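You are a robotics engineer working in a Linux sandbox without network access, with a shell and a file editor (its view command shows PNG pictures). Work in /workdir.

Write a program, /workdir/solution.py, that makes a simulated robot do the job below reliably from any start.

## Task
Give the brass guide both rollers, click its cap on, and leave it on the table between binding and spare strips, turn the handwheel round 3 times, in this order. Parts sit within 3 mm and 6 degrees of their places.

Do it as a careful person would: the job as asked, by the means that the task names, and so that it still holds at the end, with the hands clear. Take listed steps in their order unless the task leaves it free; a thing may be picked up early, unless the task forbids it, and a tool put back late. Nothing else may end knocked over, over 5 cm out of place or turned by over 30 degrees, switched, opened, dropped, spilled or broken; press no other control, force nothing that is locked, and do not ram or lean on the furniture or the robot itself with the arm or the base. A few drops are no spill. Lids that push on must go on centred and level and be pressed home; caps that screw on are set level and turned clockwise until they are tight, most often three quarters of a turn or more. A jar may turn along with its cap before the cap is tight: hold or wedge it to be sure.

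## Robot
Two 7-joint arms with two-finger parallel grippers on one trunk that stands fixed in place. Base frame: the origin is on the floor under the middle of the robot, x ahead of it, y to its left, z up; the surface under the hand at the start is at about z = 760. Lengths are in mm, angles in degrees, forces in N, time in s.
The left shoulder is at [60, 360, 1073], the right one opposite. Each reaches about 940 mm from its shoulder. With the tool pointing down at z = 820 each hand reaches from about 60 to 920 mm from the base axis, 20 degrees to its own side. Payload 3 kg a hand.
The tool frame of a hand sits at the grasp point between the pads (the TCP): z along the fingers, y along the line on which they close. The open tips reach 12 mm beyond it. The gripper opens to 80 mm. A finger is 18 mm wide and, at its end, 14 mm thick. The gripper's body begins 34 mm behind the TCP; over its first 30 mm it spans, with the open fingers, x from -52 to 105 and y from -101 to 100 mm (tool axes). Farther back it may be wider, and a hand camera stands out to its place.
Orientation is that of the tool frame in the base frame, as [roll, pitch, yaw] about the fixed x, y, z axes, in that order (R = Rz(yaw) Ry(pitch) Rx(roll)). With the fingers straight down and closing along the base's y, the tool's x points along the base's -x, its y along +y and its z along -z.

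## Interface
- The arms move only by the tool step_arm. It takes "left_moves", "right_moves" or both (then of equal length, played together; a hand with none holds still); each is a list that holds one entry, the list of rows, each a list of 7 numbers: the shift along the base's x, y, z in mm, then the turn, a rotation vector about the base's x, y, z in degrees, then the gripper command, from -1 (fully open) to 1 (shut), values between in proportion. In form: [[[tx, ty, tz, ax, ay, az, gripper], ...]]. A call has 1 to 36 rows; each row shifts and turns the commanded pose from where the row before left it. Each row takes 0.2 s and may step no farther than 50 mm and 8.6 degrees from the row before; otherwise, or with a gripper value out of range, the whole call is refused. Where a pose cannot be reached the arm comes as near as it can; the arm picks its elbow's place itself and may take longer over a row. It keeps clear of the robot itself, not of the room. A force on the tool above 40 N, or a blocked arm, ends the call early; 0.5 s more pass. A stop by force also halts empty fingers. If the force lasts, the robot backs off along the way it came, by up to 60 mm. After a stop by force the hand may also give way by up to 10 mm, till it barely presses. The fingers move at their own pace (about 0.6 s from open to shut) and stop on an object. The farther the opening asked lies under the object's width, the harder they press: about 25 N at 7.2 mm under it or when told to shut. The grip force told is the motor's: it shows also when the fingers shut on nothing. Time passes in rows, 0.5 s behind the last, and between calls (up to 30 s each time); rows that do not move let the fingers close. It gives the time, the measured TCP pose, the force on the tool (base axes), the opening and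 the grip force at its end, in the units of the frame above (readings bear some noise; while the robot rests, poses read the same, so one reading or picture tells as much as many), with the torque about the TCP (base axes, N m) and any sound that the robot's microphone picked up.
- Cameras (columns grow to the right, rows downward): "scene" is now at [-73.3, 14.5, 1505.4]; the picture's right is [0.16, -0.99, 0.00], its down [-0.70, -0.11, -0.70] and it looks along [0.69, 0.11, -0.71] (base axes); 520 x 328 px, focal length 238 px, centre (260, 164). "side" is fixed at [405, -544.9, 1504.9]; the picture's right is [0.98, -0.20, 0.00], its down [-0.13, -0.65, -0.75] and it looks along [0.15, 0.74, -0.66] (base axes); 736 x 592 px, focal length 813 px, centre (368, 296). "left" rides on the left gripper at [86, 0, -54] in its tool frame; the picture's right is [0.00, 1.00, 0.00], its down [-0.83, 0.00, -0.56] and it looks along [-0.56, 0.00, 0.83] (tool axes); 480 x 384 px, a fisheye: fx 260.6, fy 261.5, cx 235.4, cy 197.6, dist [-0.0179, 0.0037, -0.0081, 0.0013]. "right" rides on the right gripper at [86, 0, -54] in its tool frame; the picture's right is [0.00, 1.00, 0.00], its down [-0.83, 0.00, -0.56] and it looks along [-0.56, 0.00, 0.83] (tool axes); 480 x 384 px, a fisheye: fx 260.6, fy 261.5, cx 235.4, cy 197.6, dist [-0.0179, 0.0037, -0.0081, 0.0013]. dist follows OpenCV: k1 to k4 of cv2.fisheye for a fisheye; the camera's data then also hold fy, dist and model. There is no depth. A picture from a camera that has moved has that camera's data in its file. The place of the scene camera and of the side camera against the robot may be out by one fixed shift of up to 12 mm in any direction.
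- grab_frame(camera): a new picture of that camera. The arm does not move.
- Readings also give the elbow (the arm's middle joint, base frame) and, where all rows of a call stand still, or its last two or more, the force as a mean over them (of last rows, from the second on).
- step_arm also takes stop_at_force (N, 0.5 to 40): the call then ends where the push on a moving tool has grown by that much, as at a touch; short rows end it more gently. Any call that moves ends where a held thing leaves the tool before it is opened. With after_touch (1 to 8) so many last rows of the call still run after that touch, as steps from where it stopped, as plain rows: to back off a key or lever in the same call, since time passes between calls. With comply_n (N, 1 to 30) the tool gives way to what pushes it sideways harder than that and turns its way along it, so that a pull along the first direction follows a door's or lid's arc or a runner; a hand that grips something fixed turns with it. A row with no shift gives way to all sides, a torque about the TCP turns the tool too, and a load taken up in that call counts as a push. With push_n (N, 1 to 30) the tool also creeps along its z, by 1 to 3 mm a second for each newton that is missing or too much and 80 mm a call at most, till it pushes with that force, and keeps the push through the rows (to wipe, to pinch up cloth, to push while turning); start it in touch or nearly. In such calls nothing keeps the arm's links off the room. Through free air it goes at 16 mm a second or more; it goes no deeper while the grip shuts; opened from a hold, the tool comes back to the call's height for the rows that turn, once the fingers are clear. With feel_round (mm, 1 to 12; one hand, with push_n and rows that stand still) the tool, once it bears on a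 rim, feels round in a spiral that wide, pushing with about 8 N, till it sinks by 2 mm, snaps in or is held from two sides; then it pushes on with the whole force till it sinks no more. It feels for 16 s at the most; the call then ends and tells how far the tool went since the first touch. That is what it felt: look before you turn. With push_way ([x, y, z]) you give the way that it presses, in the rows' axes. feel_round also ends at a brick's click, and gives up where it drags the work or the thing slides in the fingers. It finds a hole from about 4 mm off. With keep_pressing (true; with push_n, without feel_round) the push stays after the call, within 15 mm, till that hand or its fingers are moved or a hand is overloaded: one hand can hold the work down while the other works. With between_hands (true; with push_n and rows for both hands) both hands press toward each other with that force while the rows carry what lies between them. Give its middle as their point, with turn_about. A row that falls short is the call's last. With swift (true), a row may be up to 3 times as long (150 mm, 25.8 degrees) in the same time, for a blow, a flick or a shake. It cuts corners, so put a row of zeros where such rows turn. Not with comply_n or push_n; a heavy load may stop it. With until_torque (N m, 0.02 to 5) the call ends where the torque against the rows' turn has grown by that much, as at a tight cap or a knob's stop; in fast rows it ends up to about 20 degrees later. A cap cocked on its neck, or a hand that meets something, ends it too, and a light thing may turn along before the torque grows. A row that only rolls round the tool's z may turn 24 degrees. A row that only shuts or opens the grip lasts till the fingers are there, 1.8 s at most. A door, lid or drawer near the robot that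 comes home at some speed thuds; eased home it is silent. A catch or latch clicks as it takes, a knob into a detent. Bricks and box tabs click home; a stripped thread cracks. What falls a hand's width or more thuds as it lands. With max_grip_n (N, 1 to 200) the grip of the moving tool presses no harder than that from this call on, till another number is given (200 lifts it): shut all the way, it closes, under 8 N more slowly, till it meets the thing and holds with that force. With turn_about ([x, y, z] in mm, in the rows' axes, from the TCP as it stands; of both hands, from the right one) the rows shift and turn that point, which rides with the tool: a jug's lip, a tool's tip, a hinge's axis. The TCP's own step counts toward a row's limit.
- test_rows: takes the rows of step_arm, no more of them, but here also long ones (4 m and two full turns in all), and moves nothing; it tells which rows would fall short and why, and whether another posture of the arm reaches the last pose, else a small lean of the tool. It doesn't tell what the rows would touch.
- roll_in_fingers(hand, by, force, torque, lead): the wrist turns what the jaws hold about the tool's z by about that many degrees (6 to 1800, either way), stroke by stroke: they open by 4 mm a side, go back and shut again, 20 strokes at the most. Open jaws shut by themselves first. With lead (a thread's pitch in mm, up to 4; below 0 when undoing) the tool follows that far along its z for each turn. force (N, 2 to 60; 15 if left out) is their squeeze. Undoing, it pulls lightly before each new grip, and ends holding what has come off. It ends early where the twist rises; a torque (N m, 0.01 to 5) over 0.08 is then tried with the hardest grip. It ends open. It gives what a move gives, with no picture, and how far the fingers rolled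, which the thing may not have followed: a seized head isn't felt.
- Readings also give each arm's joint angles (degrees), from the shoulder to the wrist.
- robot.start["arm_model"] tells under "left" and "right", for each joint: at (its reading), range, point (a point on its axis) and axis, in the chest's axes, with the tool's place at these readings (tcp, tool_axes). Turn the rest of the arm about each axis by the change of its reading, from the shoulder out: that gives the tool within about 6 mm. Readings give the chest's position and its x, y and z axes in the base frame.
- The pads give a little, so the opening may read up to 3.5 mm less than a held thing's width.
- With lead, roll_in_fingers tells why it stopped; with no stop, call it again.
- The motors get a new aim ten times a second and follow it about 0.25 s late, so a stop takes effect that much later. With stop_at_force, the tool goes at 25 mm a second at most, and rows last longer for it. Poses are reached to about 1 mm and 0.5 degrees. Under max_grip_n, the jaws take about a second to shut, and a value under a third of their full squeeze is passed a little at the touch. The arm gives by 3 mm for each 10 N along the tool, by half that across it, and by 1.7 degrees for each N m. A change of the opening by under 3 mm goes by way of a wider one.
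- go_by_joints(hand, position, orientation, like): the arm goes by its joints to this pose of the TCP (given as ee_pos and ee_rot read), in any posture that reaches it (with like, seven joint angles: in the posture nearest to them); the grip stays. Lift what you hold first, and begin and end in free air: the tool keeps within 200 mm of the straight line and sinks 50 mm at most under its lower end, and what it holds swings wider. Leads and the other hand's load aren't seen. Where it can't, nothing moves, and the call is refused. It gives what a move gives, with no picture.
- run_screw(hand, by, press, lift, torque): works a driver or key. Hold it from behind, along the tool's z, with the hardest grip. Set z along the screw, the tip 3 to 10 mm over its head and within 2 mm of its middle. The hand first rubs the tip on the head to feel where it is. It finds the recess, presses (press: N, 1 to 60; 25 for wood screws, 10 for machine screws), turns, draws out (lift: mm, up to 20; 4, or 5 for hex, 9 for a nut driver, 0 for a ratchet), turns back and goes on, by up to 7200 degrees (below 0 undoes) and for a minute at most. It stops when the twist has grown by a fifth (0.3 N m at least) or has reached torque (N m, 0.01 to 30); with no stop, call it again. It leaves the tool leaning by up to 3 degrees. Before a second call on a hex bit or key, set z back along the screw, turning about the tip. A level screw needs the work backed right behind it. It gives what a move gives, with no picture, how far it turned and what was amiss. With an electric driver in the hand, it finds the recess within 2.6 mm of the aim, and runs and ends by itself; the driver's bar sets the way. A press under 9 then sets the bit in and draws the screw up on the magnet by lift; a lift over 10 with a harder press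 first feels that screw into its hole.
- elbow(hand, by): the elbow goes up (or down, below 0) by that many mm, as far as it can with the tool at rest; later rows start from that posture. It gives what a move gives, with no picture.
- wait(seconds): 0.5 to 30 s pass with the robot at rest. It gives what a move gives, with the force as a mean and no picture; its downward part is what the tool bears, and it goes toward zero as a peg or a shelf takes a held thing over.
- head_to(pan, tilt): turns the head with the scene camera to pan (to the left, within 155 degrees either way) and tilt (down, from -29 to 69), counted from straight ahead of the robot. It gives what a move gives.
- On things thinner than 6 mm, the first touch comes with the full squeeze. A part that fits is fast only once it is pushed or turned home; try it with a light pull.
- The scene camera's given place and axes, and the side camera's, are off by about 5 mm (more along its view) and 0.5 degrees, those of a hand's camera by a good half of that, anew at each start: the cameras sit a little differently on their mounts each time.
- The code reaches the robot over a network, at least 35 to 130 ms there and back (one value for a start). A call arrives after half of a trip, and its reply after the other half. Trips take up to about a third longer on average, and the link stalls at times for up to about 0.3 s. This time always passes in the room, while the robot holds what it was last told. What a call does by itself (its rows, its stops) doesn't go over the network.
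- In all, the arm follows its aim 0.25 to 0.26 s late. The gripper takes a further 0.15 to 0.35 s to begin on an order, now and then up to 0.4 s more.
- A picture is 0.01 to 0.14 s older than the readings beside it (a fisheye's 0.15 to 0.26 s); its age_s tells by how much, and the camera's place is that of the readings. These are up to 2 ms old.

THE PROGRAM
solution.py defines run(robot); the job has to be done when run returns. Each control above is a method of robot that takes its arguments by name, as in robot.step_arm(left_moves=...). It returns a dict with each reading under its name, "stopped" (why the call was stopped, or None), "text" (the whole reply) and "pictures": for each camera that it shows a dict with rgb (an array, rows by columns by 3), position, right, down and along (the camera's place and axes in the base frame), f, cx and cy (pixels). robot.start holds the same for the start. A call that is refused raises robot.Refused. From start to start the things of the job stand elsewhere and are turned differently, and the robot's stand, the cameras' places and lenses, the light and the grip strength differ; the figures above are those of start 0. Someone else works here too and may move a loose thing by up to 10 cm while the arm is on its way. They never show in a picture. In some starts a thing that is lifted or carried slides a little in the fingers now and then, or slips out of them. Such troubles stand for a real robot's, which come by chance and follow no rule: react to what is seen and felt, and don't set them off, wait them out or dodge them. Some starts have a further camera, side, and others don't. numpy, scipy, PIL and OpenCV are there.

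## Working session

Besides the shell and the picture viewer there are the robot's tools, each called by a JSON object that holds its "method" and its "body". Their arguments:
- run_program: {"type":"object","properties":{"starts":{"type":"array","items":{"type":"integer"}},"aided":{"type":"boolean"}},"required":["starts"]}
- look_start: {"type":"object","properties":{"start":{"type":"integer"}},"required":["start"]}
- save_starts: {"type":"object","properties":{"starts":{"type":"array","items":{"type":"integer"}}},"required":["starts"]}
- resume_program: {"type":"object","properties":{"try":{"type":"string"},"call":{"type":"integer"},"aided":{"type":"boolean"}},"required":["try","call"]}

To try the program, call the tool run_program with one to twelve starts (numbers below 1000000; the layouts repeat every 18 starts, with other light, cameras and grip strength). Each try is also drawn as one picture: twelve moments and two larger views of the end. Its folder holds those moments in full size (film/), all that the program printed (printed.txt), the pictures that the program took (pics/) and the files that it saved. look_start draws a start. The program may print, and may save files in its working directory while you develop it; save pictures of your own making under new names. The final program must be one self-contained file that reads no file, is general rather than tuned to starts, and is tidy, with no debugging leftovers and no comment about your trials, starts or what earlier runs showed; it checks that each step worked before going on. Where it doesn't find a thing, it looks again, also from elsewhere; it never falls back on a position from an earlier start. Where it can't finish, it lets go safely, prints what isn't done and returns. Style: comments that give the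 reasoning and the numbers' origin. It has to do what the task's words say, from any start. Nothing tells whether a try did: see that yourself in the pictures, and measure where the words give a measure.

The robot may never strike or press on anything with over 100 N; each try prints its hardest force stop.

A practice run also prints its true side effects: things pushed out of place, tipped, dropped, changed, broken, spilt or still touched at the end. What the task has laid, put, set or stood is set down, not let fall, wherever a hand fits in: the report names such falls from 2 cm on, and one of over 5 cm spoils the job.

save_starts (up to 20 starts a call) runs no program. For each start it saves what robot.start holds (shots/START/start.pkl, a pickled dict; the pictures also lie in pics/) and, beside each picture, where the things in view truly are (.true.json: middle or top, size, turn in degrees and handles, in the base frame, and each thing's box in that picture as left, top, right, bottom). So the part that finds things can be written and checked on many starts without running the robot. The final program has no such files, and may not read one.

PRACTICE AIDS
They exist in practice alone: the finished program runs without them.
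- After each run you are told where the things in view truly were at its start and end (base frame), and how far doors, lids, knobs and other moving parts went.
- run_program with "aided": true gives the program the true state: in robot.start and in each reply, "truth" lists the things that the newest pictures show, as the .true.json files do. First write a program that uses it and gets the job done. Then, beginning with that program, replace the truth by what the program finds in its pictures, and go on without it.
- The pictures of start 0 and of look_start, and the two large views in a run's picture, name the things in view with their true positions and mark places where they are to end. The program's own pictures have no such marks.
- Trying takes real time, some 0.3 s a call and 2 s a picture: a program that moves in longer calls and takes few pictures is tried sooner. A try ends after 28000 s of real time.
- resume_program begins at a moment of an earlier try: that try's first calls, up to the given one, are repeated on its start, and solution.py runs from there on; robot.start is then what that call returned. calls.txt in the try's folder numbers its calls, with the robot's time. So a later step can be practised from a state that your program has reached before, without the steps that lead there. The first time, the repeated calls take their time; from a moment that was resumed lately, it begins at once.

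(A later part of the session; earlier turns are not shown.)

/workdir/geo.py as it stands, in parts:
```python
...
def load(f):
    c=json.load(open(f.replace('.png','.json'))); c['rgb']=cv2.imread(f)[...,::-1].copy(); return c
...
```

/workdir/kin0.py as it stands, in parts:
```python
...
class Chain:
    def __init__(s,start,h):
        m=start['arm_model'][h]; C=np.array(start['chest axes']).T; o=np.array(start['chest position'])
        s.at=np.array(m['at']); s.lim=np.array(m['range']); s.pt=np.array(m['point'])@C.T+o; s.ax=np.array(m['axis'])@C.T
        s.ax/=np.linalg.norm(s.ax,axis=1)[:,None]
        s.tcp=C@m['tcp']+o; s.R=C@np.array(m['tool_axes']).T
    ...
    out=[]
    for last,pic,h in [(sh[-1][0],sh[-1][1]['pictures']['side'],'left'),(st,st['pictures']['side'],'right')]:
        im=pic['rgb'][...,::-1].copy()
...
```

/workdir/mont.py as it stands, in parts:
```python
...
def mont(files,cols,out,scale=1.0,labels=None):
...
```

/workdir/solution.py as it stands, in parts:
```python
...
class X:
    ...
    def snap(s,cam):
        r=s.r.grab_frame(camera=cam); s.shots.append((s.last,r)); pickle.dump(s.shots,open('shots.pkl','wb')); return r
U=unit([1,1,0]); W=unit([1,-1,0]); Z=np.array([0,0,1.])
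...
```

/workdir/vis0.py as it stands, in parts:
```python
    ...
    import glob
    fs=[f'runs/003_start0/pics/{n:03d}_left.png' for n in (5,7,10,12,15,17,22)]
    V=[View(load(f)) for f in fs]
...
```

View /workdir/v/a.png

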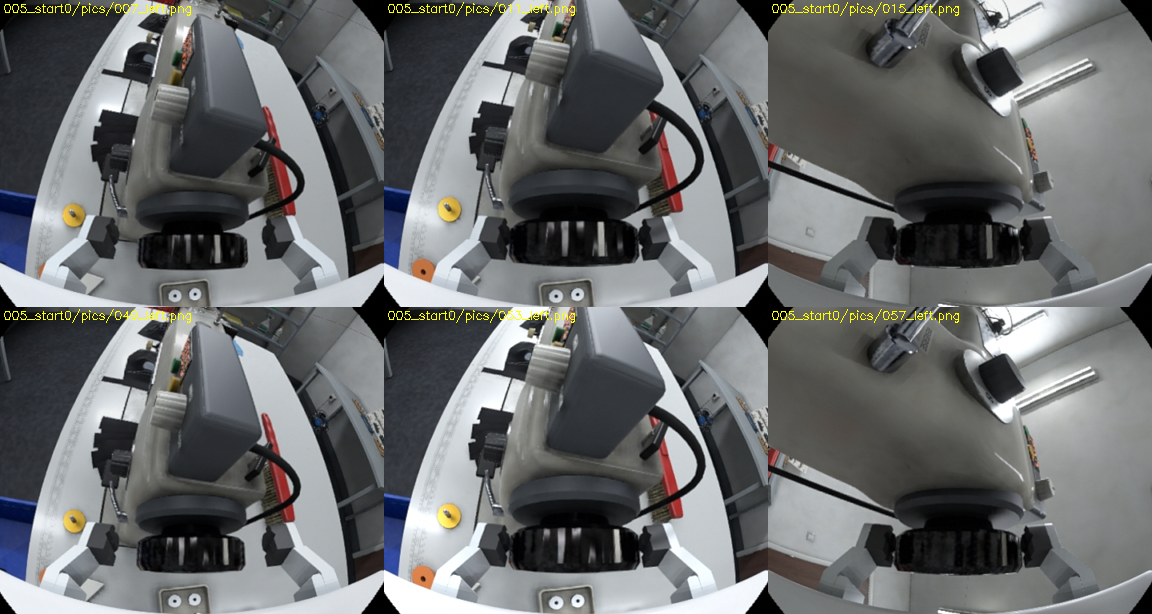

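```bash
cd /workdir; mkdir -p src; cat > src/a_base.py <<'E'
"""Assemble the roller guide, stand it between binding and spare strips, turn the handwheel.

The left hand does all the work and its camera all the measuring; the right hand keeps out of
the way. Lengths are in mm, angles in degrees, forces in N.

The bench frame (u, w, h) lies on the table top under the middle of the handwheel: u runs along
the machine toward the needle, w toward the back of the table, h up.
"""
from collections import namedtuple

import cv2
import numpy as np
from scipy.ndimage import gaussian_filter1d, map_coordinates
from scipy.optimize import least_squares
from scipy.spatial.transform import Rotation

UP = np.array([0.0, 0.0, 1.0])

# The robot, from its description.
TABLE_Z = 760.0
FULL_OPENING = 80.0
TIP_REACH = 12.0
FINGER_HALF_WIDTH = 9.0
CAMERA_IN_TOOL = np.array([86.0, 0.0, -54.0])
ROWS_PER_CALL = 36


class Trouble(Exception):
    """A step that cannot be done or did not hold."""


def unit(v):
    v = np.asarray(v, float)
    return v / np.linalg.norm(v, axis=-1, keepdims=True)


def dots(a, b):
    return np.sum(a * b, axis=-1)


def turn(vector):
    return Rotation.from_rotvec(vector, degrees=True).as_matrix()


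def turn_between(start, end):
    return Rotation.from_matrix(end @ start.T).as_rotvec(degrees=True)


def heading(angle):
    return np.array([np.cos(np.radians(angle)), np.sin(np.radians(angle)), 0.0])


def bearing(v):
    return np.degrees(np.arctan2(v[1], v[0]))


def wrapped(angle):
    return (angle + 180) % 360 - 180


def apart(a, b):
    """Distance seen from above."""
    return np.hypot(a[0] - b[0], a[1] - b[1])


def at_height(p, z):
    return np.array([p[0], p[1], z], float)


def attitude(yaw, lean=0.0):
    """Tool axes with the fingers down, closing level, and the camera toward the bearing yaw.

    A positive lean tips the wrist away from the camera's side, which raises the camera.
    """
    out, c, s = heading(yaw), np.cos(np.radians(lean)), np.sin(np.radians(lean))
    x, z = c * out + s * UP, s * out - c * UP
    return np.column_stack([x, np.cross(z, x), z])


def tips_below_tcp(lean):
    lean = np.radians(lean)
    return TIP_REACH * np.cos(lean) + FINGER_HALF_WIDTH * abs(np.sin(lean))


E
cat > src/b_arm.py <<'E'
# ------------------------------------------------------------------------------------- the arm

class Chain:
    """Kinematics and rough shape of the left arm, for judging a pose before going there."""

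    # Balls (x, y, z, radius) in tool axes round the gripper's body, the last two links and the
    # camera with its stalk, sized from pictures of the arm.
    HAND = np.array([(0, y, z, 27) for y in (-76, -40, 0, 40, 76) for z in (-60, -85)]
                    + [(0, 0, -115, 44), (0, 0, -150, 46), (0, 50, -125, 36), (0, -50, -125, 36),
                       (0, 0, -200, 50), (0, 0, -243, 50), (92, 0, -64, 24), (50, 0, -85, 16)], float)
    # The forearm passes the wrist on one side: (sideways, toward the elbow, radius).
    FOREARM = ((0, 0, 56), (80, 0, 52), (85, 70, 45), (60, 140, 48), (30, 200, 58), (0, 280, 60))

    def __init__(self, start):
        model = start["arm_model"]["left"]
        chest, origin = np.array(start["chest axes"]).T, np.array(start["chest position"])
        self.known = np.array(model["at"])
        self.limits = np.array(model["range"])
        self.points = np.array(model["point"]) @ chest.T + origin
        self.axes = unit(np.array(model["axis"]) @ chest.T)
        self.tcp = chest @ model["tcp"] + origin
        self.tool = chest @ np.array(model["tool_axes"]).T
        self.shoulder = self.points[0]

    def forward(self, joints):
        """TCP, tool axes, and a point on and the direction of each joint's axis."""
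        rot, shift, points, axes = np.eye(3), np.zeros(3), [], []
        for p, a, m in zip(self.points, self.axes, turn(self.axes * (joints - self.known)[:, None])):
            points.append(rot @ p + shift)
            axes.append(rot @ a)
            shift, rot = rot @ (p - m @ p) + shift, rot @ m
        return rot @ self.tcp + shift, rot @ self.tool, np.array(points), np.array(axes)

    def solve(self, p, rot, joints):
        """Joints for a pose by damped least squares from the given ones; None if out of reach."""
        lever = 200.0                     # weighs a radian against a mm: the length of the hand
        for _ in range(30):
            at, tool, points, axes = self.forward(joints)
            miss = np.r_[p - at, lever * np.radians(turn_between(tool, rot))]
            if np.linalg.norm(miss) < 0.5:
                return joints
            jac = np.r_[np.cross(axes, at - points).T, lever * axes.T]
            step = np.degrees(jac.T @ np.linalg.solve(jac @ jac.T + 100 * np.eye(6), miss))
            joints = np.clip(joints + step * min(1, 20 / abs(step).max()),
                             self.limits[:, 0] + 4, self.limits[:, 1] - 4)
        return None

    def plain_posture(self, p, yaw, lean):
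        """Joints for a pose with the elbow up and the wrist unflipped; None if there are none."""
        toward = bearing(p - self.shoulder)
        joints = self.solve(p, attitude(yaw, lean),
                            np.array([-toward, 35, 0, 100, 0, 45, yaw - 180 - toward], float))
        # The wrist flips over as joint 6 passes zero, and the elbow is straight at 27 degrees.
        return joints if joints is not None and joints[5] > 10 and joints[3] > 45 else None

    def balls(self, joints):
        p, rot, points, axes = self.forward(joints)
        wrist = points[4]
        back = axes[4] * np.sign(axes[4] @ (points[3] - wrist))
        forearm = [(*(wrist - side * axes[5] + along * back), r) for side, along, r in self.FOREARM]
        return np.r_[np.c_[self.HAND[:, :3] @ rot.T + p, self.HAND[:, 3]], forearm]


class Hand:
    """The left hand: absolute moves on top of step_arm's relative rows."""

    def __init__(self, robot):
        self.robot = robot
        self.grip = -1.0
        self.heard = ""
        self.take(robot.start)
        self.aim = self.position, self.rotation

    def take(self, reply):
        self.reply = reply
        self.position = np.array(reply["left_ee_pos"], float)
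        self.rotation = Rotation.from_euler("xyz", reply["left_ee_rot"], degrees=True).as_matrix()
        self.joints = np.array(reply["left_joint angles"], float)
        self.width = reply["left_width"]
        self.force = np.array(reply.get("left_mean force", reply["left_force"]), float)
        self.heard += " ".join(line for line in reply["text"].splitlines() if "click" in line)

    def follow(self, poses, rest=0, **options):
        """Go through poses, one a row, then stand for some rows. Tells why it stopped, if it did."""
        poses = list(poses)
        poses += [poses[-1] if poses else self.aim] * rest
        for first in range(0, len(poses), ROWS_PER_CALL):
            rows = []
            for p, rot in poses[first:first + ROWS_PER_CALL]:
                row = [*(p - self.aim[0]), *turn_between(self.aim[1], rot), self.grip]
                rows.append([round(float(v), 5) for v in row])
                self.aim = p, rot
            self.take(self.robot.step_arm(left_moves=[rows], **options))
            stopped = self.reply["stopped"]
            # The servo lags by 4 mm and 1 degree at most; more means that rows fell short.
            short = (np.linalg.norm(self.position - self.aim[0]) > 9
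                     or np.linalg.norm(turn_between(self.rotation, self.aim[1])) > 3)
            if stopped or short:
                self.aim = self.position, self.rotation
                return stopped or "the arm fell short"
        return None

    def line(self, p, rot=None, step=30.0):
        """Poses from the present aim straight to another, at most step mm and 7 degrees apart."""
        p0, rot0 = self.aim
        spin = np.zeros(3) if rot is None else turn_between(rot0, rot)
        n = int(np.ceil(max(1, np.linalg.norm(p - p0) / step, np.linalg.norm(spin) / 7)))
        return [(p0 + (p - p0) * k / n, turn(spin * k / n) @ rot0) for k in range(1, n + 1)]

    def move(self, p, rot=None, step=30.0, **options):
        return self.follow(self.line(p, rot, step), **options)

    def shift(self, by, **options):
        return self.move(self.aim[0] + by, **options)

    def sink(self, z, step=2.0, force=3.0):
        """Go straight down to z; True if something was touched first. 3 N is six times the noise."""
        return bool(self.move(at_height(self.aim[0], z), step=step, stop_at_force=force))

    def settle(self, p, rot, within=0.4):
        """Bring the measured pose onto p in free air.

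        Joint friction leaves the tool up to 3 mm from its aim and swallows small corrections, so
        each one is made with a dying wobble, which frees the joints and leaves them mid-way.
        """
        for attempt in range(6):
            if attempt:
                miss = p - self.position
                if np.hypot(*miss[:2]) < within and abs(miss[2]) < 2 * within:
                    break
                # Half of what is left is chance, so only the other half is taken off the aim.
                self.aim = (p - 0.6 * miss, turn(0.6 * turn_between(rot, self.rotation)) @ rot)
            wobble = [(p + 2.0 * (1 - k / 10) * (heading(120 * k) + 0.6 * (-1) ** k * UP), rot)
                      for k in range(11)]
            stopped = self.follow(self.line(p, rot)[:-1] + wobble, rest=3)
            if stopped:
                return stopped
        return None

    def open_to(self, width):
        self.grip = 1 - 2 * min(width, FULL_OPENING) / FULL_OPENING
        self.follow([], rest=1, max_grip_n=200)
        self.follow([], rest=2)

    def shut(self, force):
        self.grip = 1.0
        self.follow([], rest=1, max_grip_n=force)
        self.follow([], rest=3)

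    def swing(self, p, rot, like):
        """Go by the joints, which settles the posture; for free air and an empty hand."""
        angles = Rotation.from_matrix(rot).as_euler("xyz", degrees=True)
        self.take(self.robot.go_by_joints(hand="left", position=p.tolist(),
                                          orientation=angles.tolist(), like=like.tolist()))
        self.aim = (self.position, self.rotation) if self.reply["stopped"] else (p, rot)
        return self.reply["stopped"]


E
cat > src/c_view.py <<'E'
# ------------------------------------------------------------------------------------ pictures

class View:
    """A picture with its colour cast taken out, and the camera that took it."""

    def __init__(self, picture, mount=np.zeros(6)):
        self.picture = picture
        rgb = np.asarray(picture["rgb"], np.float32)
        # The table and the robot are the brightest colourless things in any view.
        flat = rgb.reshape(-1, 3)[::7]
        top, low = flat.max(axis=1), flat.min(axis=1)
        pale = flat[(top - low < 0.25 * top) & (top < 250)]
        pale = pale[pale[:, 1] >= np.percentile(pale[:, 1], 60)] if len(pale) else flat + 1
        self.rgb = rgb / np.median(pale, axis=0).astype(np.float32)
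        self.focal = np.array([picture["f"], picture.get("fy", picture["f"])])
        self.centre = np.array([picture["cx"], picture["cy"]])
        self.given = np.column_stack([picture["right"], picture["down"], picture["along"]])
        self.remount(mount)

    def remount(self, mount):
        """Correct the camera's given place by a shift and a turn in its own axes."""
        self.origin = np.array(self.picture["position"]) + self.given @ mount[:3]
        self.axes = self.given @ turn(mount[3:])

    def project(self, points):
        q = (points - self.origin) @ self.axes
        if self.picture.get("model") == "fisheye":
            r = np.hypot(q[..., 0], q[..., 1]) + 1e-9
            t = np.minimum(np.arctan2(r, q[..., 2]), 1.6)    # the lens sees nothing behind itself
            scale = t * (1 + sum(k * t ** (2 * i + 2) for i, k in enumerate(self.picture["dist"]))) / r
        else:
            scale = 1 / np.maximum(q[..., 2], 1e-3)
        return q[..., :2] * scale[..., None] * self.focal + self.centre

    def channel(self, weights):
        return self.rgb @ np.array(weights, np.float32)

    def sample(self, image, points):
        """Values of a one-channel image at points in space, NaN outside the picture."""
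        px = self.project(points)
        return map_coordinates(image, [px[..., 1], px[..., 0]], order=1, cval=np.nan)

    def colours(self, points):
        return [self.sample(self.rgb[..., k], points) for k in range(3)]

    def edges(self, image, points, outward, tangent, reach):
        """Where the image drops most steeply near each point of an outline, going outward.

        Gives the pixels, the outline's normals in the picture and the size of each drop.
        """
        px = self.project(points)
        normal = unit(self.project(points + 0.1 * tangent) - px)[:, ::-1] * [1, -1]
        normal *= np.sign(dots(self.project(points + 0.1 * outward) - px, normal))[:, None]
        offsets = np.arange(-reach - 3, reach + 3.01, 0.25)          # 3 px more to smooth over
        line = px[:, None] + offsets[:, None] * normal[:, None]
        profile = map_coordinates(image, [line[..., 1], line[..., 0]], order=1, mode="nearest")
        slope = -gaussian_filter1d(profile, 3, axis=1, order=1)
        row, best = np.arange(len(px)), slope[:, 12:-12].argmax(axis=1) + 12
        a, b, c = (slope[row, best + k] for k in (-1, 0, 1))
        offset = offsets[best] + 0.25 * np.clip((a - c) / (2 * (a - 2 * b + c) - 1e-9), -1, 1)
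        drop = profile[row, best - 10] - profile[row, best + 10]
        inside = np.all((px > 3) & (px < np.array(image.shape[::-1]) - 4), axis=1)
        return px + offset[:, None] * normal, normal, np.where(inside, drop, np.nan)


E
cat > e5.py <<'E'
import pickle
def run(robot):
    H=Hand(robot); C=Chain(robot.start); shots=[]
    def rep(t): print(t,np.round(H.position,1),'e',np.round(H.position-H.aim[0],1),'F',H.force,'w',H.width,H.reply['left_grip_force'],(H.reply['stopped'] or '')[:150],[l for l in H.reply['text'].splitlines() if not l.startswith(('left','right','chest','head','t:'))],H.reply['t'])
    def snap(tag):
        r=robot.grab_frame(camera='left'); shots.append((tag,H.position,H.rotation,r['pictures']['left'])); pickle.dump(shots,open('shots.pkl','wb'))
    robot.step_arm(right_moves=[[[-31,-22,3,0,0,0,-1]]*10])
    D=attitude(135); p=np.array([480,120,1000.])
    print(H.swing(p,D,C.plain_posture(p,135,0)),H.joints); rep('home')
    G=np.array([643.68,112.6,0]); parts=[np.array([549.87,56.27,0]),np.array([497.4,5.2,0]),np.array([618.6,-73.6,0])]
    for k,P in enumerate(parts):
        H.move(at_height(P,830),D); H.open_to(54 if k<2 else 32)
        H.move(at_height(P,800),rest=3); snap(f'over{k}')
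        H.settle(at_height(P,790),D); rep('settled')
        H.sink(769,step=1.5); rep('touch')
        zt=H.position[2]
        H.move(at_height(P,773.5),rest=2); rep('up')
        H.shut(25); rep('shut'); snap(f'held{k}')
        off=P-H.position; z0=H.position[2]
        H.shift(UP*42,step=10,rest=3); rep('lift'); snap(f'lift{k}')
        T=at_height(G-off,z0+40)
        H.move(T); H.settle(T,D); rep('hover'); snap(f'hover{k}')
        goal=z0+4+10.6*k
        t=H.sink(goal-2,step=1); rep('sink'); snap(f'sink{k}'); print('left to go',H.position[2]-goal)
        if H.position[2]>goal+1.2:
            H.follow([],rest=2,push_n=8 if k<2 else 20,feel_round=2,push_way=[0,0,-1]); rep('feel'); print('left to go',H.position[2]-goal); snap(f'felt{k}')
            H.aim=H.position,H.rotation
        if k==2:
            H.shift(UP*12,step=3,rest=3); rep('pull'); snap('pull'); H.sink(goal-2,step=1); rep('down')
        H.open_to(54 if k<2 else 32); H.shift(UP*35,step=10,rest=3); snap(f'after{k}')
    for l in (20,45,60):
        p=np.array([730,260,830.]); H.move(at_height(H.aim[0],860)+[-60,60,0],D)
        if l==20: H.move(np.array([600,250,900.]),attitude(60)); H.move(np.array([680,260,900.]),attitude(0))
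        H.move(np.array([700,260,860.]),attitude(-10,20)); H.move(np.array([790,260,830.]),attitude(-30,l)); H.move(at_height(H.aim[0],795)); H.sink(760); rep(f'probe {l} {tips_below_tcp(l):.1f} {H.joints}')
        D=attitude(-10,20); H.shift(UP*30)
E
cat src/*.py e5.py > solution.py
```

```text
(no output)
```

{"method": "run_program", "body": {"starts": [0]}}

```text
start 0: the program ran to its end; ended at 185 s after 108 calls; force stops 4, the hardest at 46 N; side effects: none; picture: runs/006_start0/film.png
truly, at the start (base frame, mm): table between binding and spare strips top [856.0, 332.0, 760.0], turned -135.0 degrees; brass guide middle [643.0, 113.0, 777.0], turned -159.0 degrees; guide roller middle [549.0, 57.0, 765.0], turned -114.0 degrees; guide roller middle [497.0, 6.0, 765.0], turned -121.0 degrees; guide cap middle [618.0, -73.0, 768.0], turned -143.0 degrees; handwheel middle [698.0, -16.0, 962.0], turned to 0.0 degrees (shut 0.0, open 360.0); bobbin winder latch middle [752.0, 1.0, 1020.0], turned to -35.0 degrees (shut -35.0, open 10.0); speed dial middle [710.0, 53.0, 1037.0], turned to 0.0 degrees (shut -90.0, open 90.0); bobbin winder spindle middle [771.0, 28.0, 1014.0], turned to 0.0 degrees (shut 0.0, open 360.0); counter reset button middle [740.0, 75.0, 1025.0], slid to -0.0 (shut 0.0, open 3.0); red thread cone middle [760.0, -286.0, 890.0], turned -135.0 degrees; stitch length dial middle [713.0, 86.0, 928.0], turned to -15.0 degrees (shut -105.0, open 105.0); needle lamp switch middle [836.0, 129.0, 1015.0], turned to -40.0 degrees (shut -40.0, open 40.0); oil can middle [551.0, -254.0, 853.0], turned -35.0 degrees; reverse lever middle [709.0, 87.0, 868.0], turned to -0.0 degrees (shut 0.0, open 25.0); empty bobbin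 middle [659.0, -122.0, 768.0], turned -135.0 degrees
truly, at the end (base frame, mm): table between binding and spare strips top [856.0, 332.0, 760.0], turned -135.0 degrees; brass guide middle [643.0, 115.0, 777.0], turned -158.0 degrees; guide roller middle [643.0, 116.0, 769.0], turned -113.0 degrees; guide roller middle [643.0, 115.0, 780.0], turned -120.0 degrees; guide cap middle [618.0, -73.0, 768.0], turned -143.0 degrees; handwheel middle [698.0, -16.0, 962.0], turned to 0.0 degrees (shut 0.0, open 360.0); binding strip middle [864.0, 190.0, 761.0]; binding strip middle [840.0, 170.0, 762.0]; binding strip middle [858.0, 173.0, 762.0]; binding strip middle [822.0, 149.0, 763.0]; binding strip middle [840.0, 153.0, 763.0]; binding strip middle [845.0, 152.0, 766.0]; binding strip middle [825.0, 133.0, 763.0]; lower tension knob middle [912.0, 291.0, 905.0], turned to 0.0 degrees (shut -150.0, open 150.0); binding strip at the needle middle [937.0, 316.0, 762.0]; needle bar middle [980.0, 274.0, 846.0], slid to 0.0 (shut -1.0, open 34.0)
truly, parts that move: handwheel turns from 0 (shut) to 360 (open) degrees: 0 at the start, 0 to 0 on the way, 0 at the end; bobbin winder latch turns from -35 (shut) to 10 (open) degrees: -35 at the start, -35 to -35 on the way, -35 at the end; speed dial turns from -90 (shut) to 90 (open) degrees: 0 at the start, 0 to 0 on the way, 0 at the end; bobbin winder spindle turns from 0 (shut) to 360 (open) degrees: 0 at the start, 0 to 0 on the way, 0 at the end; counter reset button slides from 0 (shut) to 3 (open) mm: -0 at the start, -0 to -0 on the way, -0 at the end; stitch length dial turns from -105 (shut) to 105 (open) degrees: -15 at the start, -15 to -12.9 on the way, -12.9 at the end; needle lamp switch turns from -40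 (shut) to 40 (open) degrees: -40 at the start, -40 to -40 on the way, -40 at the end; reverse lever turns from 0 (shut) to 25 (open) degrees: -0 at the start, -0 to -0 on the way, -0 at the end
er the stop); the commanded pose is now the mea ['stops so far: 4, the hardest at 46 N', 'stopped in row 2 (left hand): the force on the tool passed its limit at 40 N (the readings are from after the stop); the commanded pose is now the measured one'] 126.1
shut [637.6  48.3 814.2] e [-0.2  0.3 -0.1] F [-1.16  0.89 -0.02] w 0.1 19.2  ['stops so far: 4, the hardest at 46 N'] 128.4
lift [638.5  48.4 855.6] e [ 0.7  0.4 -0.7] F [ 0.13 -0.2   0.21] w 0.1 18.7  ['stops so far: 4, the hardest at 46 N'] 130.6
hover [662.9 234.6 854.2] e [0.2 0.1 0. ] F [-0.05  0.07 -0.2 ] w 0.1 19.0  ['stops so far: 4, the hardest at 46 N'] 139.6
sink [662.6 234.7 837.7] e [-0.1  0.2  0.3] F [-0.5  0.2  0. ] w 0.1 18.8  ['stops so far: 4, the hardest at 46 N'] 143.6
left to go -1.7000000000000455
pull [662.7 234.8 849.2] e [ 0.   0.3 -0.2] F [ 0.22 -0.1  -0.24] w 0.1 18.7  ['stops so far: 4, the hardest at 46 N'] 145.6
down [661.7 234.7 837.8] e [-1.   0.2  0.4] F [-0.1  0.   0.5] w 0.1 17.8  ['stops so far: 4, the hardest at 46 N'] 148.7
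probe 20 14.4 [ -16.4   55.6   25.4   92.   -28.7   20.2 -189.1] [790.2 259.8 776.2] e [0. 0. 0.] F [ 0.8 -1.1  1.1] w 31.8 0.0 stopped in row 13 (left hand): the force on the tool changed by as much as was asked; the commanded pose now lies on the row's line, as far along as t ['stops so far: 4, the hardest at 46 N', "stopped in row 13 (left hand): the force on the tool changed by as much as was asked; the commanded pose now lies on the row's line, as far along as the tool got"] 165.9
probe 45 14.8 [ -20.6   61.2   23.5   97.   -43.7  -13.8 -179.1] [790.4 260.2 776.7] e [0. 0. 0.] F [0.3 0.3 1.5] w 31.8 0.1 stopped in row 12 (left hand): the force on the tool changed by as much as was asked; the commanded pose now lies on the row's line, as far along as t ['stops so far: 4, the hardest at 46 N', "stopped in row 12 (left hand): the force on the tool changed by as much as was asked; the commanded pose now lies on the row's line, as far along as the tool got"] 175.0
probe 60 13.8 [ -19.9   67.    21.8   95.4  -42.1  -32.6 -183.1] [789.9 260.  782.2] e [0. 0. 0.] F [-0.1 -0.5 -0.1] w 31.8 0.0 stopped in row 9 (left hand): the force on the tool changed by as much as was asked; the commanded pose now lies on the row's line, as far along as th ['stops so far: 4, the hardest at 46 N', "stopped in row 9 (left hand): the force on the tool changed by as much as was asked; the commanded pose now lies on the row's line, as far along as the tool got"] 183.9
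```

```bash
cd /workdir; R=$(ls -d runs/* | tail -1); sed 's/stopped in row[^]]*asked[^]]*/STOP/g' $R/printed.txt | cut -c1-400; python3 - <<E
import pickle;from mont import mont
s=pickle.load(open('$R/shots.pkl','rb'))
s=[t for t in s if t[0][:4] not in('over','lift')]
mont([t[3]['rgb'][170:384,130:340,::-1] for t in s],5,'v/a.png',1.4,[t[0] for t in s])
E
```

```text
None [ 27.   -5.8   2.8 136.6   0.   49.  -15.4]
home [ 480.   120.1 1000.4] e [0.  0.1 0.4] F [-0.4 -0.8 -0.4] w 79.9 0.1  [] 4.0
settled [550.2  56.4 790.3] e [0.3 0.1 0.3] F [-0.13 -0.19 -0.03] w 53.9 0.1  [] 22.9
touch [549.7  56.2 772.5] e [0. 0. 0.] F [0.3 0.1 0.7] w 53.9 0.1 STOP] 26.1
up [550.5  56.4 773.5] e [0.6 0.1 0. ] F [ 0.27 -0.08 -0.1 ] w 53.9 0.0  [] 27.2
shut [550.2  56.  773.4] e [ 0.3 -0.3 -0.1] F [ 0.2  -0.14 -0.13] w 38.6 24.9  [] 30.0
lift [550.9  56.4 817.9] e [1.  0.1 2.4] F [-0.34  0.2   0.07] w 38.6 25.1  [] 32.2
hover [645.1 112.3 811.8] e [ 1.1 -0.  -1.6] F [ 0.01 -0.42 -0.02] w 38.6 25.3  [] 53.7
sink [643.6 113.3 799.4] e [0. 0. 0.] F [ 0.1  0.3 -0.3] w 38.6 25.5 STOP] 57.3
left to go 22.0
feel [642.4 113.2 777.2] e [0. 0. 0.] F [-0.87  0.67  4.09] w 38.6 24.7 stopped in row 2 (left hand): it sank and bears again, or is held from two sides; the commanded pose is now the measured one ['the left tool went since the first touch: [-1.2, 0.1, -22.4]', 'stopped in row 2 (left hand): it sank and bears again, or is held from two sides; the commanded pose is now the measured one'] 61.3
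left to go -0.1999999999999318
settled [497.4   5.3 789.7] e [ 0.   0.1 -0.3] F [ 0.06  0.04 -0.17] w 53.7 0.0  [] 73.9
touch [497.2   6.1 772.3] e [0. 0. 0.] F [-0.1  0.5  0.2] w 53.7 0.0 STOP] 77.2
up [498.1   4.3 773.3] e [ 0.7 -0.9 -0.2] F [ 0.04  0.36 -0.02] w 53.7 0.0  [] 78.4
shut [498.1   4.3 773.2] e [ 0.7 -0.9 -0.3] F [-0.11 -0.29 -0.04] w 38.1 25.0  [] 81.2
lift [498.2   4.1 815.8] e [ 0.8 -1.1  0.3] F [-0.09  0.21  0.32] w 38.1 24.9  [] 83.4
hover [644.3 111.7 813.2] e [-0.1  0.   0. ] F [-0.04  0.01 -0.06] w 38.1 24.5  [] 102.2
sink [644.5 112.3 799.8] e [0. 0. 0.] F [ 1.1 -0.6  0.4] w 38.1 24.9 STOP] 106.1
left to go 11.999999999999886
feel [644.6 113.4 788.2] e [0. 0. 0.] F [-1.25  0.25  6.92] w 38.1 25.2 stopped in row 2 (left hand): it sank and bears again, or is held from two sides; the commanded pose is now the measured one ['the left tool went since the first touch: [-0.3, 1.4, -11.4]', 'stopped in row 2 (left hand): it sank and bears again, or is held from two sides; the commanded pose is now the measured one'] 114.3
left to go 0.39999999999997726
settled [636.7  52.8 818.3] e [0. 0. 0.] F [-0.7  1.2 -0.5] w 32.7 0.0 stopped in row 3 (left hand): the force on the tool passed its limit at 40 N (the readings are from after the stop); the commanded pose is now the mea ['stops so far: 3, the hardest at 46 N', 'stopped in row 3 (left hand): the force on the tool passed its limit at 40 N (the readings are from after the stop); the commanded pose 
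touch [636.5  53.1 818. ] e [0. 0. 0.] F [-2.2  1.5 -0.2] w 32.7 0.0 STOP] 125.2
up [637.8  48.  814.3] e [0. 0. 0.] F [-2.   0.2  0.5] w 32.7 0.1 stopped in row 2 (left hand): the force on the tool passed its limit at 40 N (the readings are from after the stop); the commanded pose is now the mea ['stops so far: 4, the hardest at 46 N', 'stopped in row 2 (left hand): the force on the tool passed its limit at 40 N (the readings are from after the stop); the commanded pose is no
shut [637.6  48.3 814.2] e [-0.2  0.3 -0.1] F [-1.16  0.89 -0.02] w 0.1 19.2  ['stops so far: 4, the hardest at 46 N'] 128.4
lift [638.5  48.4 855.6] e [ 0.7  0.4 -0.7] F [ 0.13 -0.2   0.21] w 0.1 18.7  ['stops so far: 4, the hardest at 46 N'] 130.6
hover [662.9 234.6 854.2] e [0.2 0.1 0. ] F [-0.05  0.07 -0.2 ] w 0.1 19.0  ['stops so far: 4, the hardest at 46 N'] 139.6
sink [662.6 234.7 837.7] e [-0.1  0.2  0.3] F [-0.5  0.2  0. ] w 0.1 18.8  ['stops so far: 4, the hardest at 46 N'] 143.6
left to go -1.7000000000000455
pull [662.7 234.8 849.2] e [ 0.   0.3 -0.2] F [ 0.22 -0.1  -0.24] w 0.1 18.7  ['stops so far: 4, the hardest at 46 N'] 145.6
down [661.7 234.7 837.8] e [-1.   0.2  0.4] F [-0.1  0.   0.5] w 0.1 17.8  ['stops so far: 4, the hardest at 46 N'] 148.7
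probe 20 14.4 [ -16.4   55.6   25.4   92.   -28.7   20.2 -189.1] [790.2 259.8 776.2] e [0. 0. 0.] F [ 0.8 -1.1  1.1] w 31.8 0.0 STOP] 165.9
probe 45 14.8 [ -20.6   61.2   23.5   97.   -43.7  -13.8 -179.1] [790.4 260.2 776.7] e [0. 0. 0.] F [0.3 0.3 1.5] w 31.8 0.1 STOP] 175.0
probe 60 13.8 [ -19.9   67.    21.8   95.4  -42.1  -32.6 -183.1] [789.9 260.  782.2] e [0. 0. 0.] F [-0.1 -0.5 -0.1] w 31.8 0.0 STOP] 183.9
```

View /workdir/v/a.png

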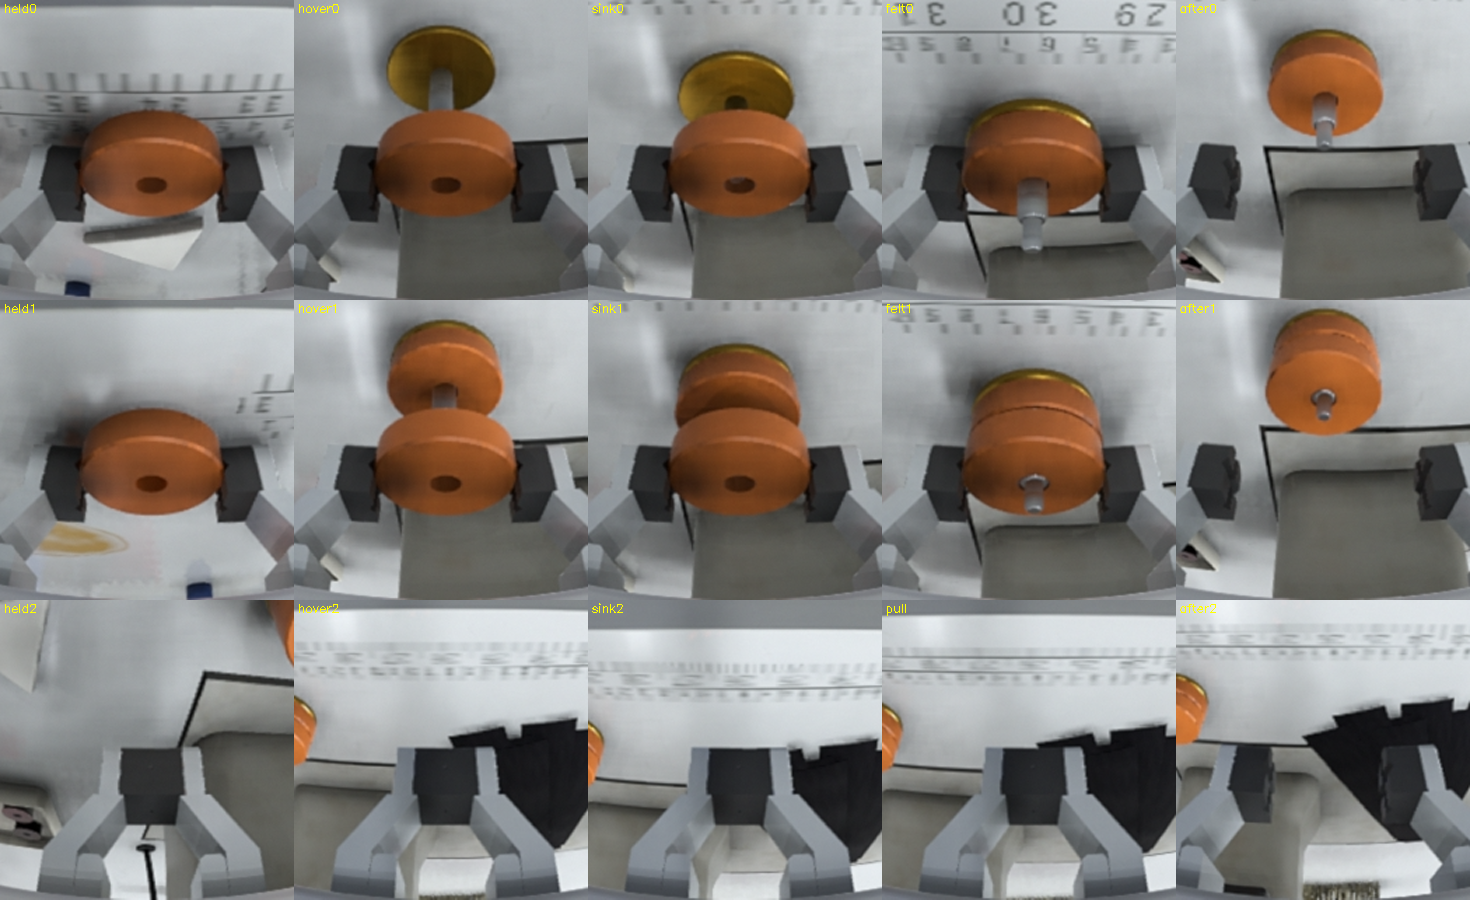

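```bash
cd /workdir; cat > src/d_parts.py <<'E'
# ------------------------------------------------------------------------------- round parts

# A part is a cylinder with rounded rims, measured in close pictures. tint weighs red, green and
# blue so that the part stands out from anything white, grey or black.
Shape = namedtuple("Shape", "radius height rounding bore tint")
ROLLER = Shape(20.0, 10.6, 0.6, 4.3, (1, 0, -1))
DISC = Shape(20.0, 4.0, 0.8, 0.0, (0.5, 0.5, -1))
CAP = Shape(8.0, 16.0, 1.5, 0.0, (-1, 0, 1))
PIN_TOP = 35.0
PIN_TIP_RADIUS = 3.0

Fit = namedtuple("Fit", "foot axis score")


def seat(level):
    """Height over the table of the disc's top with that many rollers on it."""
    return DISC.height + level * ROLLER.height


def rim_points(eye, shape, foot, axis, angles):
    """Outline of a part seen from above its top: far top rim, near bottom rim and both sides.

    Gives points, outward directions and tangents; with a bore, the bore's top rim comes last.
    """
    toward = unit((eye - foot) - axis * ((eye - foot) @ axis))
    side = np.cross(axis, toward)
    core, low, high = shape.radius - shape.rounding, shape.rounding, shape.height - shape.rounding
    graze = np.arccos(min(1.0, core / ((eye - foot) @ toward)))
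    around = np.r_[angles, [graze] * 3, [-graze] * 3][:, None]
    radial = np.cos(around) * toward + np.sin(around) * side
    rise = np.r_[np.where(abs(angles) < graze, low, high), np.linspace(low, high, 5)[[1, 2, 3] * 2]]
    points = foot + core * radial + rise[:, None] * axis
    tangent = np.cross(axis, radial)
    tangent[len(angles):] = axis
    outward = unit(np.cross(tangent, points - eye))
    outward *= np.sign(dots(outward, points - foot - axis * shape.height / 2))[:, None]
    points = points + shape.rounding * outward
    if shape.bore:
        radial = radial[:len(angles):2]
        points = np.r_[points, foot + shape.height * axis + shape.bore * radial]
        outward, tangent = np.r_[outward, -radial], np.r_[tangent, np.cross(axis, radial)]
    return points, outward, tangent


class Outline:
    """The edges of one part in one picture, and how far a pose of the part misses them."""

    ANGLES = np.radians(np.arange(-175, 180, 10.0))
    OUTER = len(ANGLES) + 6

    def __init__(self, view, shape, foot, axis, reach, hidden=None):
        self.view, self.shape = view, shape
        points, outward, tangent = rim_points(view.origin, shape, foot, axis, self.ANGLES)
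        n = self.OUTER
        found = [view.edges(view.channel(shape.tint), points[:n], outward[:n], tangent[:n], reach)]
        if shape.bore:
            found.append(view.edges(view.channel((1, 0, 0)), points[n:], outward[n:], tangent[n:],
                                    min(reach, 4)))
        self.pixels, self.normals, drop = (np.concatenate(column) for column in zip(*found))
        self.seen = np.isfinite(drop)
        if hidden is not None:
            self.seen &= ~hidden(view, points)
        # Grain alone makes drops of up to 0.02 of white.
        self.used = self.seen & (np.nan_to_num(drop) > 0.025)

    def misses(self, foot, axis, swell=0.0):
        """In pixels; swell is by how much blur makes the part look larger all round."""
        points = rim_points(self.view.origin, self.shape, foot, axis, self.ANGLES)[0]
        return (dots(self.view.project(points) - self.pixels, self.normals) + swell)[self.used]

    def score(self, foot, axis, swell=0.0):
        """Share of the visible outline that has an edge within a pixel of it."""
        if self.seen.mean() < 0.4:
            return 0.0
        return np.sum(abs(self.misses(foot, axis, swell)) < 1.0) / self.seen.sum()


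def fit_part(view, shape, foot, axis=UP, free=False, hidden=None, reaches=(10, 5, 2.5)):
    """Pose of a part near a guess: standing at the guess's height or, if free, in any way."""
    foot = np.asarray(foot, float)

    def pose(x):
        if not free:
            return foot + [x[0], x[1], 0], axis, x[2]
        tilted = turn([x[4], x[5], 0]) @ axis
        return foot + [x[0], x[1], x[3]] + (axis - tilted) * shape.height / 2, tilted, x[2]

    # Blur swells an outline by half a pixel at most; the other priors only keep the fit in bounds.
    spread = np.array([100, 100, 0.1, 10, 30, 30] if free else [100, 100, 0.5])
    x = np.zeros(len(spread))
    for reach in reaches:
        outline = Outline(view, shape, *pose(x)[:2], reach, hidden)
        if outline.used.sum() < 12:
            return Fit(foot, axis, 0.0)
        x = least_squares(lambda x: np.r_[outline.misses(*pose(x)), x / spread], x,
                          loss="cauchy", f_scale=0.2 * reach).x
    return Fit(*pose(x)[:2], outline.score(*pose(x)))


def behind(shape, foot, axis):
    """A test for points that a part hides from a camera, or that lie within 3 px of it."""
    def hidden(view, points):
        rim = rim_points(view.origin, shape, foot, axis, Outline.ANGLES)[0]
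        hull = cv2.convexHull(view.project(rim).astype(np.float32))
        return np.array([cv2.pointPolygonTest(hull, (float(x), float(y)), True) > -3
                         for x, y in view.project(points)])
    return hidden


def calibrate(views, parts):
    """The camera's error on its mount, from parts that lie still and are seen from several sides.

    parts holds (shape, foot). Gives the correction and the median miss in pixels.
    """
    sightings = []
    for view in views:
        view.remount(np.zeros(6))
        for k, (shape, foot) in enumerate(parts):
            fit = fit_part(view, shape, foot)
            if fit.score > 0.7:
                sightings.append((k, Outline(view, shape, fit.foot, UP, 2.5)))
    if max([sum(k == j for k, _ in sightings) for j in range(len(parts))]) < 3:
        return np.zeros(6), np.inf

    # Stated errors: about 3 mm and 0.3 degrees. An edge is good to 0.3 px, but the 50 edges of
    # one outline err together, so the priors weigh as if each were good to 1.5 px.
    spread = np.r_[[3] * 3, [0.3] * 3, 0.5, [100] * 2 * len(parts)] / 1.5

    def misses(x):
        for view in views:
            view.remount(x[:6])
        feet = np.array([foot for _, foot in parts]) + np.c_[x[7:].reshape(-1, 2), np.zeros(len(parts))]
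        return [outline.misses(feet[k], UP, x[6]) for k, outline in sightings]

    x = least_squares(lambda x: np.concatenate(misses(x) + [x / spread]), np.zeros(len(spread)),
                      loss="soft_l1", f_scale=0.5).x
    return x[:6], max(np.median(abs(m)) for m in misses(x))


E
cat > t1.py <<'E'
import sys,pickle,geo,time
src=''.join(open(f'src/{f}.py').read() for f in('a_base','b_arm','c_view','d_parts'))
for gamma in (1,1.6,2.2):
  exec(src.replace('self.rgb = rgb / np.median(pale, axis=0).astype(np.float32)',f'self.rgb = (rgb / np.median(pale, axis=0).astype(np.float32))**{gamma}').replace('    return x[:6], max','    print(x);return x[:6], max'))
  np.set_printoptions(suppress=True,precision=2,linewidth=200)
  V=[View(geo.load(f'runs/003_start0/pics/{n:03d}_left.png')) for n in (5,7,10,12,15,17,22)]
  parts=[(ROLLER,np.array([549,57,760.])),(ROLLER,np.array([497,6,760.])),(DISC,np.array([643,113,760.])),(CAP,np.array([618,-73,760.]))]
  t=time.time();m,r=calibrate(V,parts); print('gamma',gamma,r,time.time()-t)
  print(calibrate(V[:4],parts)[1])
  for tag,p,R,pic in pickle.load(open('runs/006_start0/shots.pkl','rb')):
    v=View(pic,m); k=int(tag[-1]) if tag[-1] in '01' else None
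    if k is None: continue
    hid=None;s=tag
    if tag[:-1] in('held','lift','hover','sink'):
        f=fit_part(v,ROLLER,p-[0,0,13.4],free=True); s+=f' {R.T@(f.foot-p)} {np.degrees(R.T@f.axis)[:2]} {f.score:.2f}'; hid=behind(ROLLER,f.foot,f.axis)
    if tag[:-1]=='over': f=fit_part(v,*parts[k]); s+=f' {f.foot} {f.score:.2f}'
    if tag[:-1] in('hover','after'):
        lv=k+(tag[:-1]=='after')
        f=fit_part(v,DISC if lv==0 else ROLLER._replace(bore=0,height=seat(lv)),[643,113,760],hidden=hid); s+=f' guide {f.foot} {f.score:.2f}'
    if s!=tag:print(s)
E
python3 t1.py
```

```text
[-0.16 -2.36 -0.3  -0.31 -0.39 -0.18 -0.47  0.99 -0.69  0.31 -0.94  0.97 -0.35  0.07 -0.34]
gamma 1 0.7889429266380582 3.724390745162964
[-0.12 -2.42 -1.01 -0.32 -0.46 -0.03 -0.41  0.88 -0.49 -0.09 -0.74  1.23 -0.16 -0.01 -0.87]
0.7049138181931767
over0 [550.33  56.18 760.  ] 0.98
held0 [ 0.17  0.38 13.08] [-0.26 -0.18] 0.93
lift0 [-0.03  0.67 13.44] [-0.26  0.03] 1.00
hover0 [ 0.02  0.57 12.85] [-0.06  0.03] 0.98 guide [643.83 112.37 760.  ] 1.00
sink0 [-0.05  0.41 12.86] [0.14 0.07] 0.98
after0 guide [642.65 113.85 760.  ] 0.98
over1 [497.76   5.37 760.  ] 0.98
held1 [ 0.85  0.41 13.06] [-0.81 -0.02] 0.98
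lift1 [ 0.82  0.32 13.33] [-0.59  0.07] 1.00
hover1 [ 0.9   0.48 13.12] [-0.17 -0.04] 0.98 guide [642.73 113.51 760.  ] 1.00
sink1 [ 0.89  0.37 13.34] [-0.24 -0.03] 1.00
after1 guide [643.84 114.88 760.  ] 0.95
[-0.06 -2.03  0.36 -0.18 -0.43 -0.26 -0.38  0.99 -0.71  0.63 -0.68  0.91 -0.69 -0.48  0.3 ]
gamma 1.6 0.9848692597526105 5.12347674369812
[-0.31 -2.16 -0.74 -0.2  -0.42  0.07 -0.28  0.93 -0.42  0.03 -0.36  1.72 -0.29 -0.84 -0.52]
0.8417761623093377
over0 [550.2   56.29 760.  ] 0.93
held0 [-0.06  0.38 13.4 ] [0.12 0.27] 0.95
lift0 [ 0.18  0.68 13.48] [0.17 0.  ] 0.90
hover0 [-0.21  0.56 13.26] [0.02 0.29] 0.95 guide [644.53 112.03 760.  ] 1.00
sink0 [-0.26  0.41 13.2 ] [-0.06  0.48] 0.92
after0 guide [642.67 113.97 760.  ] 0.79
over1 [497.6    5.51 760.  ] 0.97
held1 [ 0.28  0.46 13.56] [ 0.25 -0.01] 0.95
lift1 [ 0.71  0.37 13.56] [0.09 0.05] 0.92
hover1 [ 0.64  0.45 13.51] [-0.21  0.31] 0.92 guide [643.57 112.74 760.  ] 0.73
sink1 [ 0.47  0.37 13.83] [-0.25  0.37] 0.93
after1 guide [643.83 114.75 760.  ] 0.74
[ 0.06 -2.19  0.11 -0.17 -0.48 -0.28 -0.41  0.97 -0.55  0.44 -0.59  1.28 -0.53  0.5  -1.67]
gamma 2.2 1.5379401278645934 6.252324104309082
[ 0.14 -2.    0.2  -0.04 -0.55  0.16 -0.61  1.19 -0.32  0.39  0.05  1.91 -0.7   0.16 -3.01]
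1.5806835077008818
over0 [550.01  56.5  760.  ] 0.92
held0 [ 0.38  0.4  13.17] [0.75 0.65] 0.92
lift0 [ 1.16  0.7  12.87] [0.5  0.04] 0.88
hover0 [ 0.29  0.58 13.04] [0.09 0.44] 0.92 guide [644.67 112.04 760.  ] 1.00
sink0 [ 0.5   0.42 12.74] [-0.2   0.68] 0.88
after0 guide [643.18 113.37 760.  ] 0.67
over1 [497.35   5.74 760.  ] 0.92
held1 [ 0.74  0.53 13.25] [1.07 0.06] 0.95
lift1 [ 1.6   0.4  12.98] [0.53 0.12] 0.85
hover1 [ 1.26  0.49 13.14] [-0.16  0.43] 0.87 guide [643.76 112.68 760.  ] 0.70
sink1 [ 1.14  0.39 13.43] [-0.35  0.52] 0.88
after1 guide [644.28 114.58 760.  ] 0.69
```

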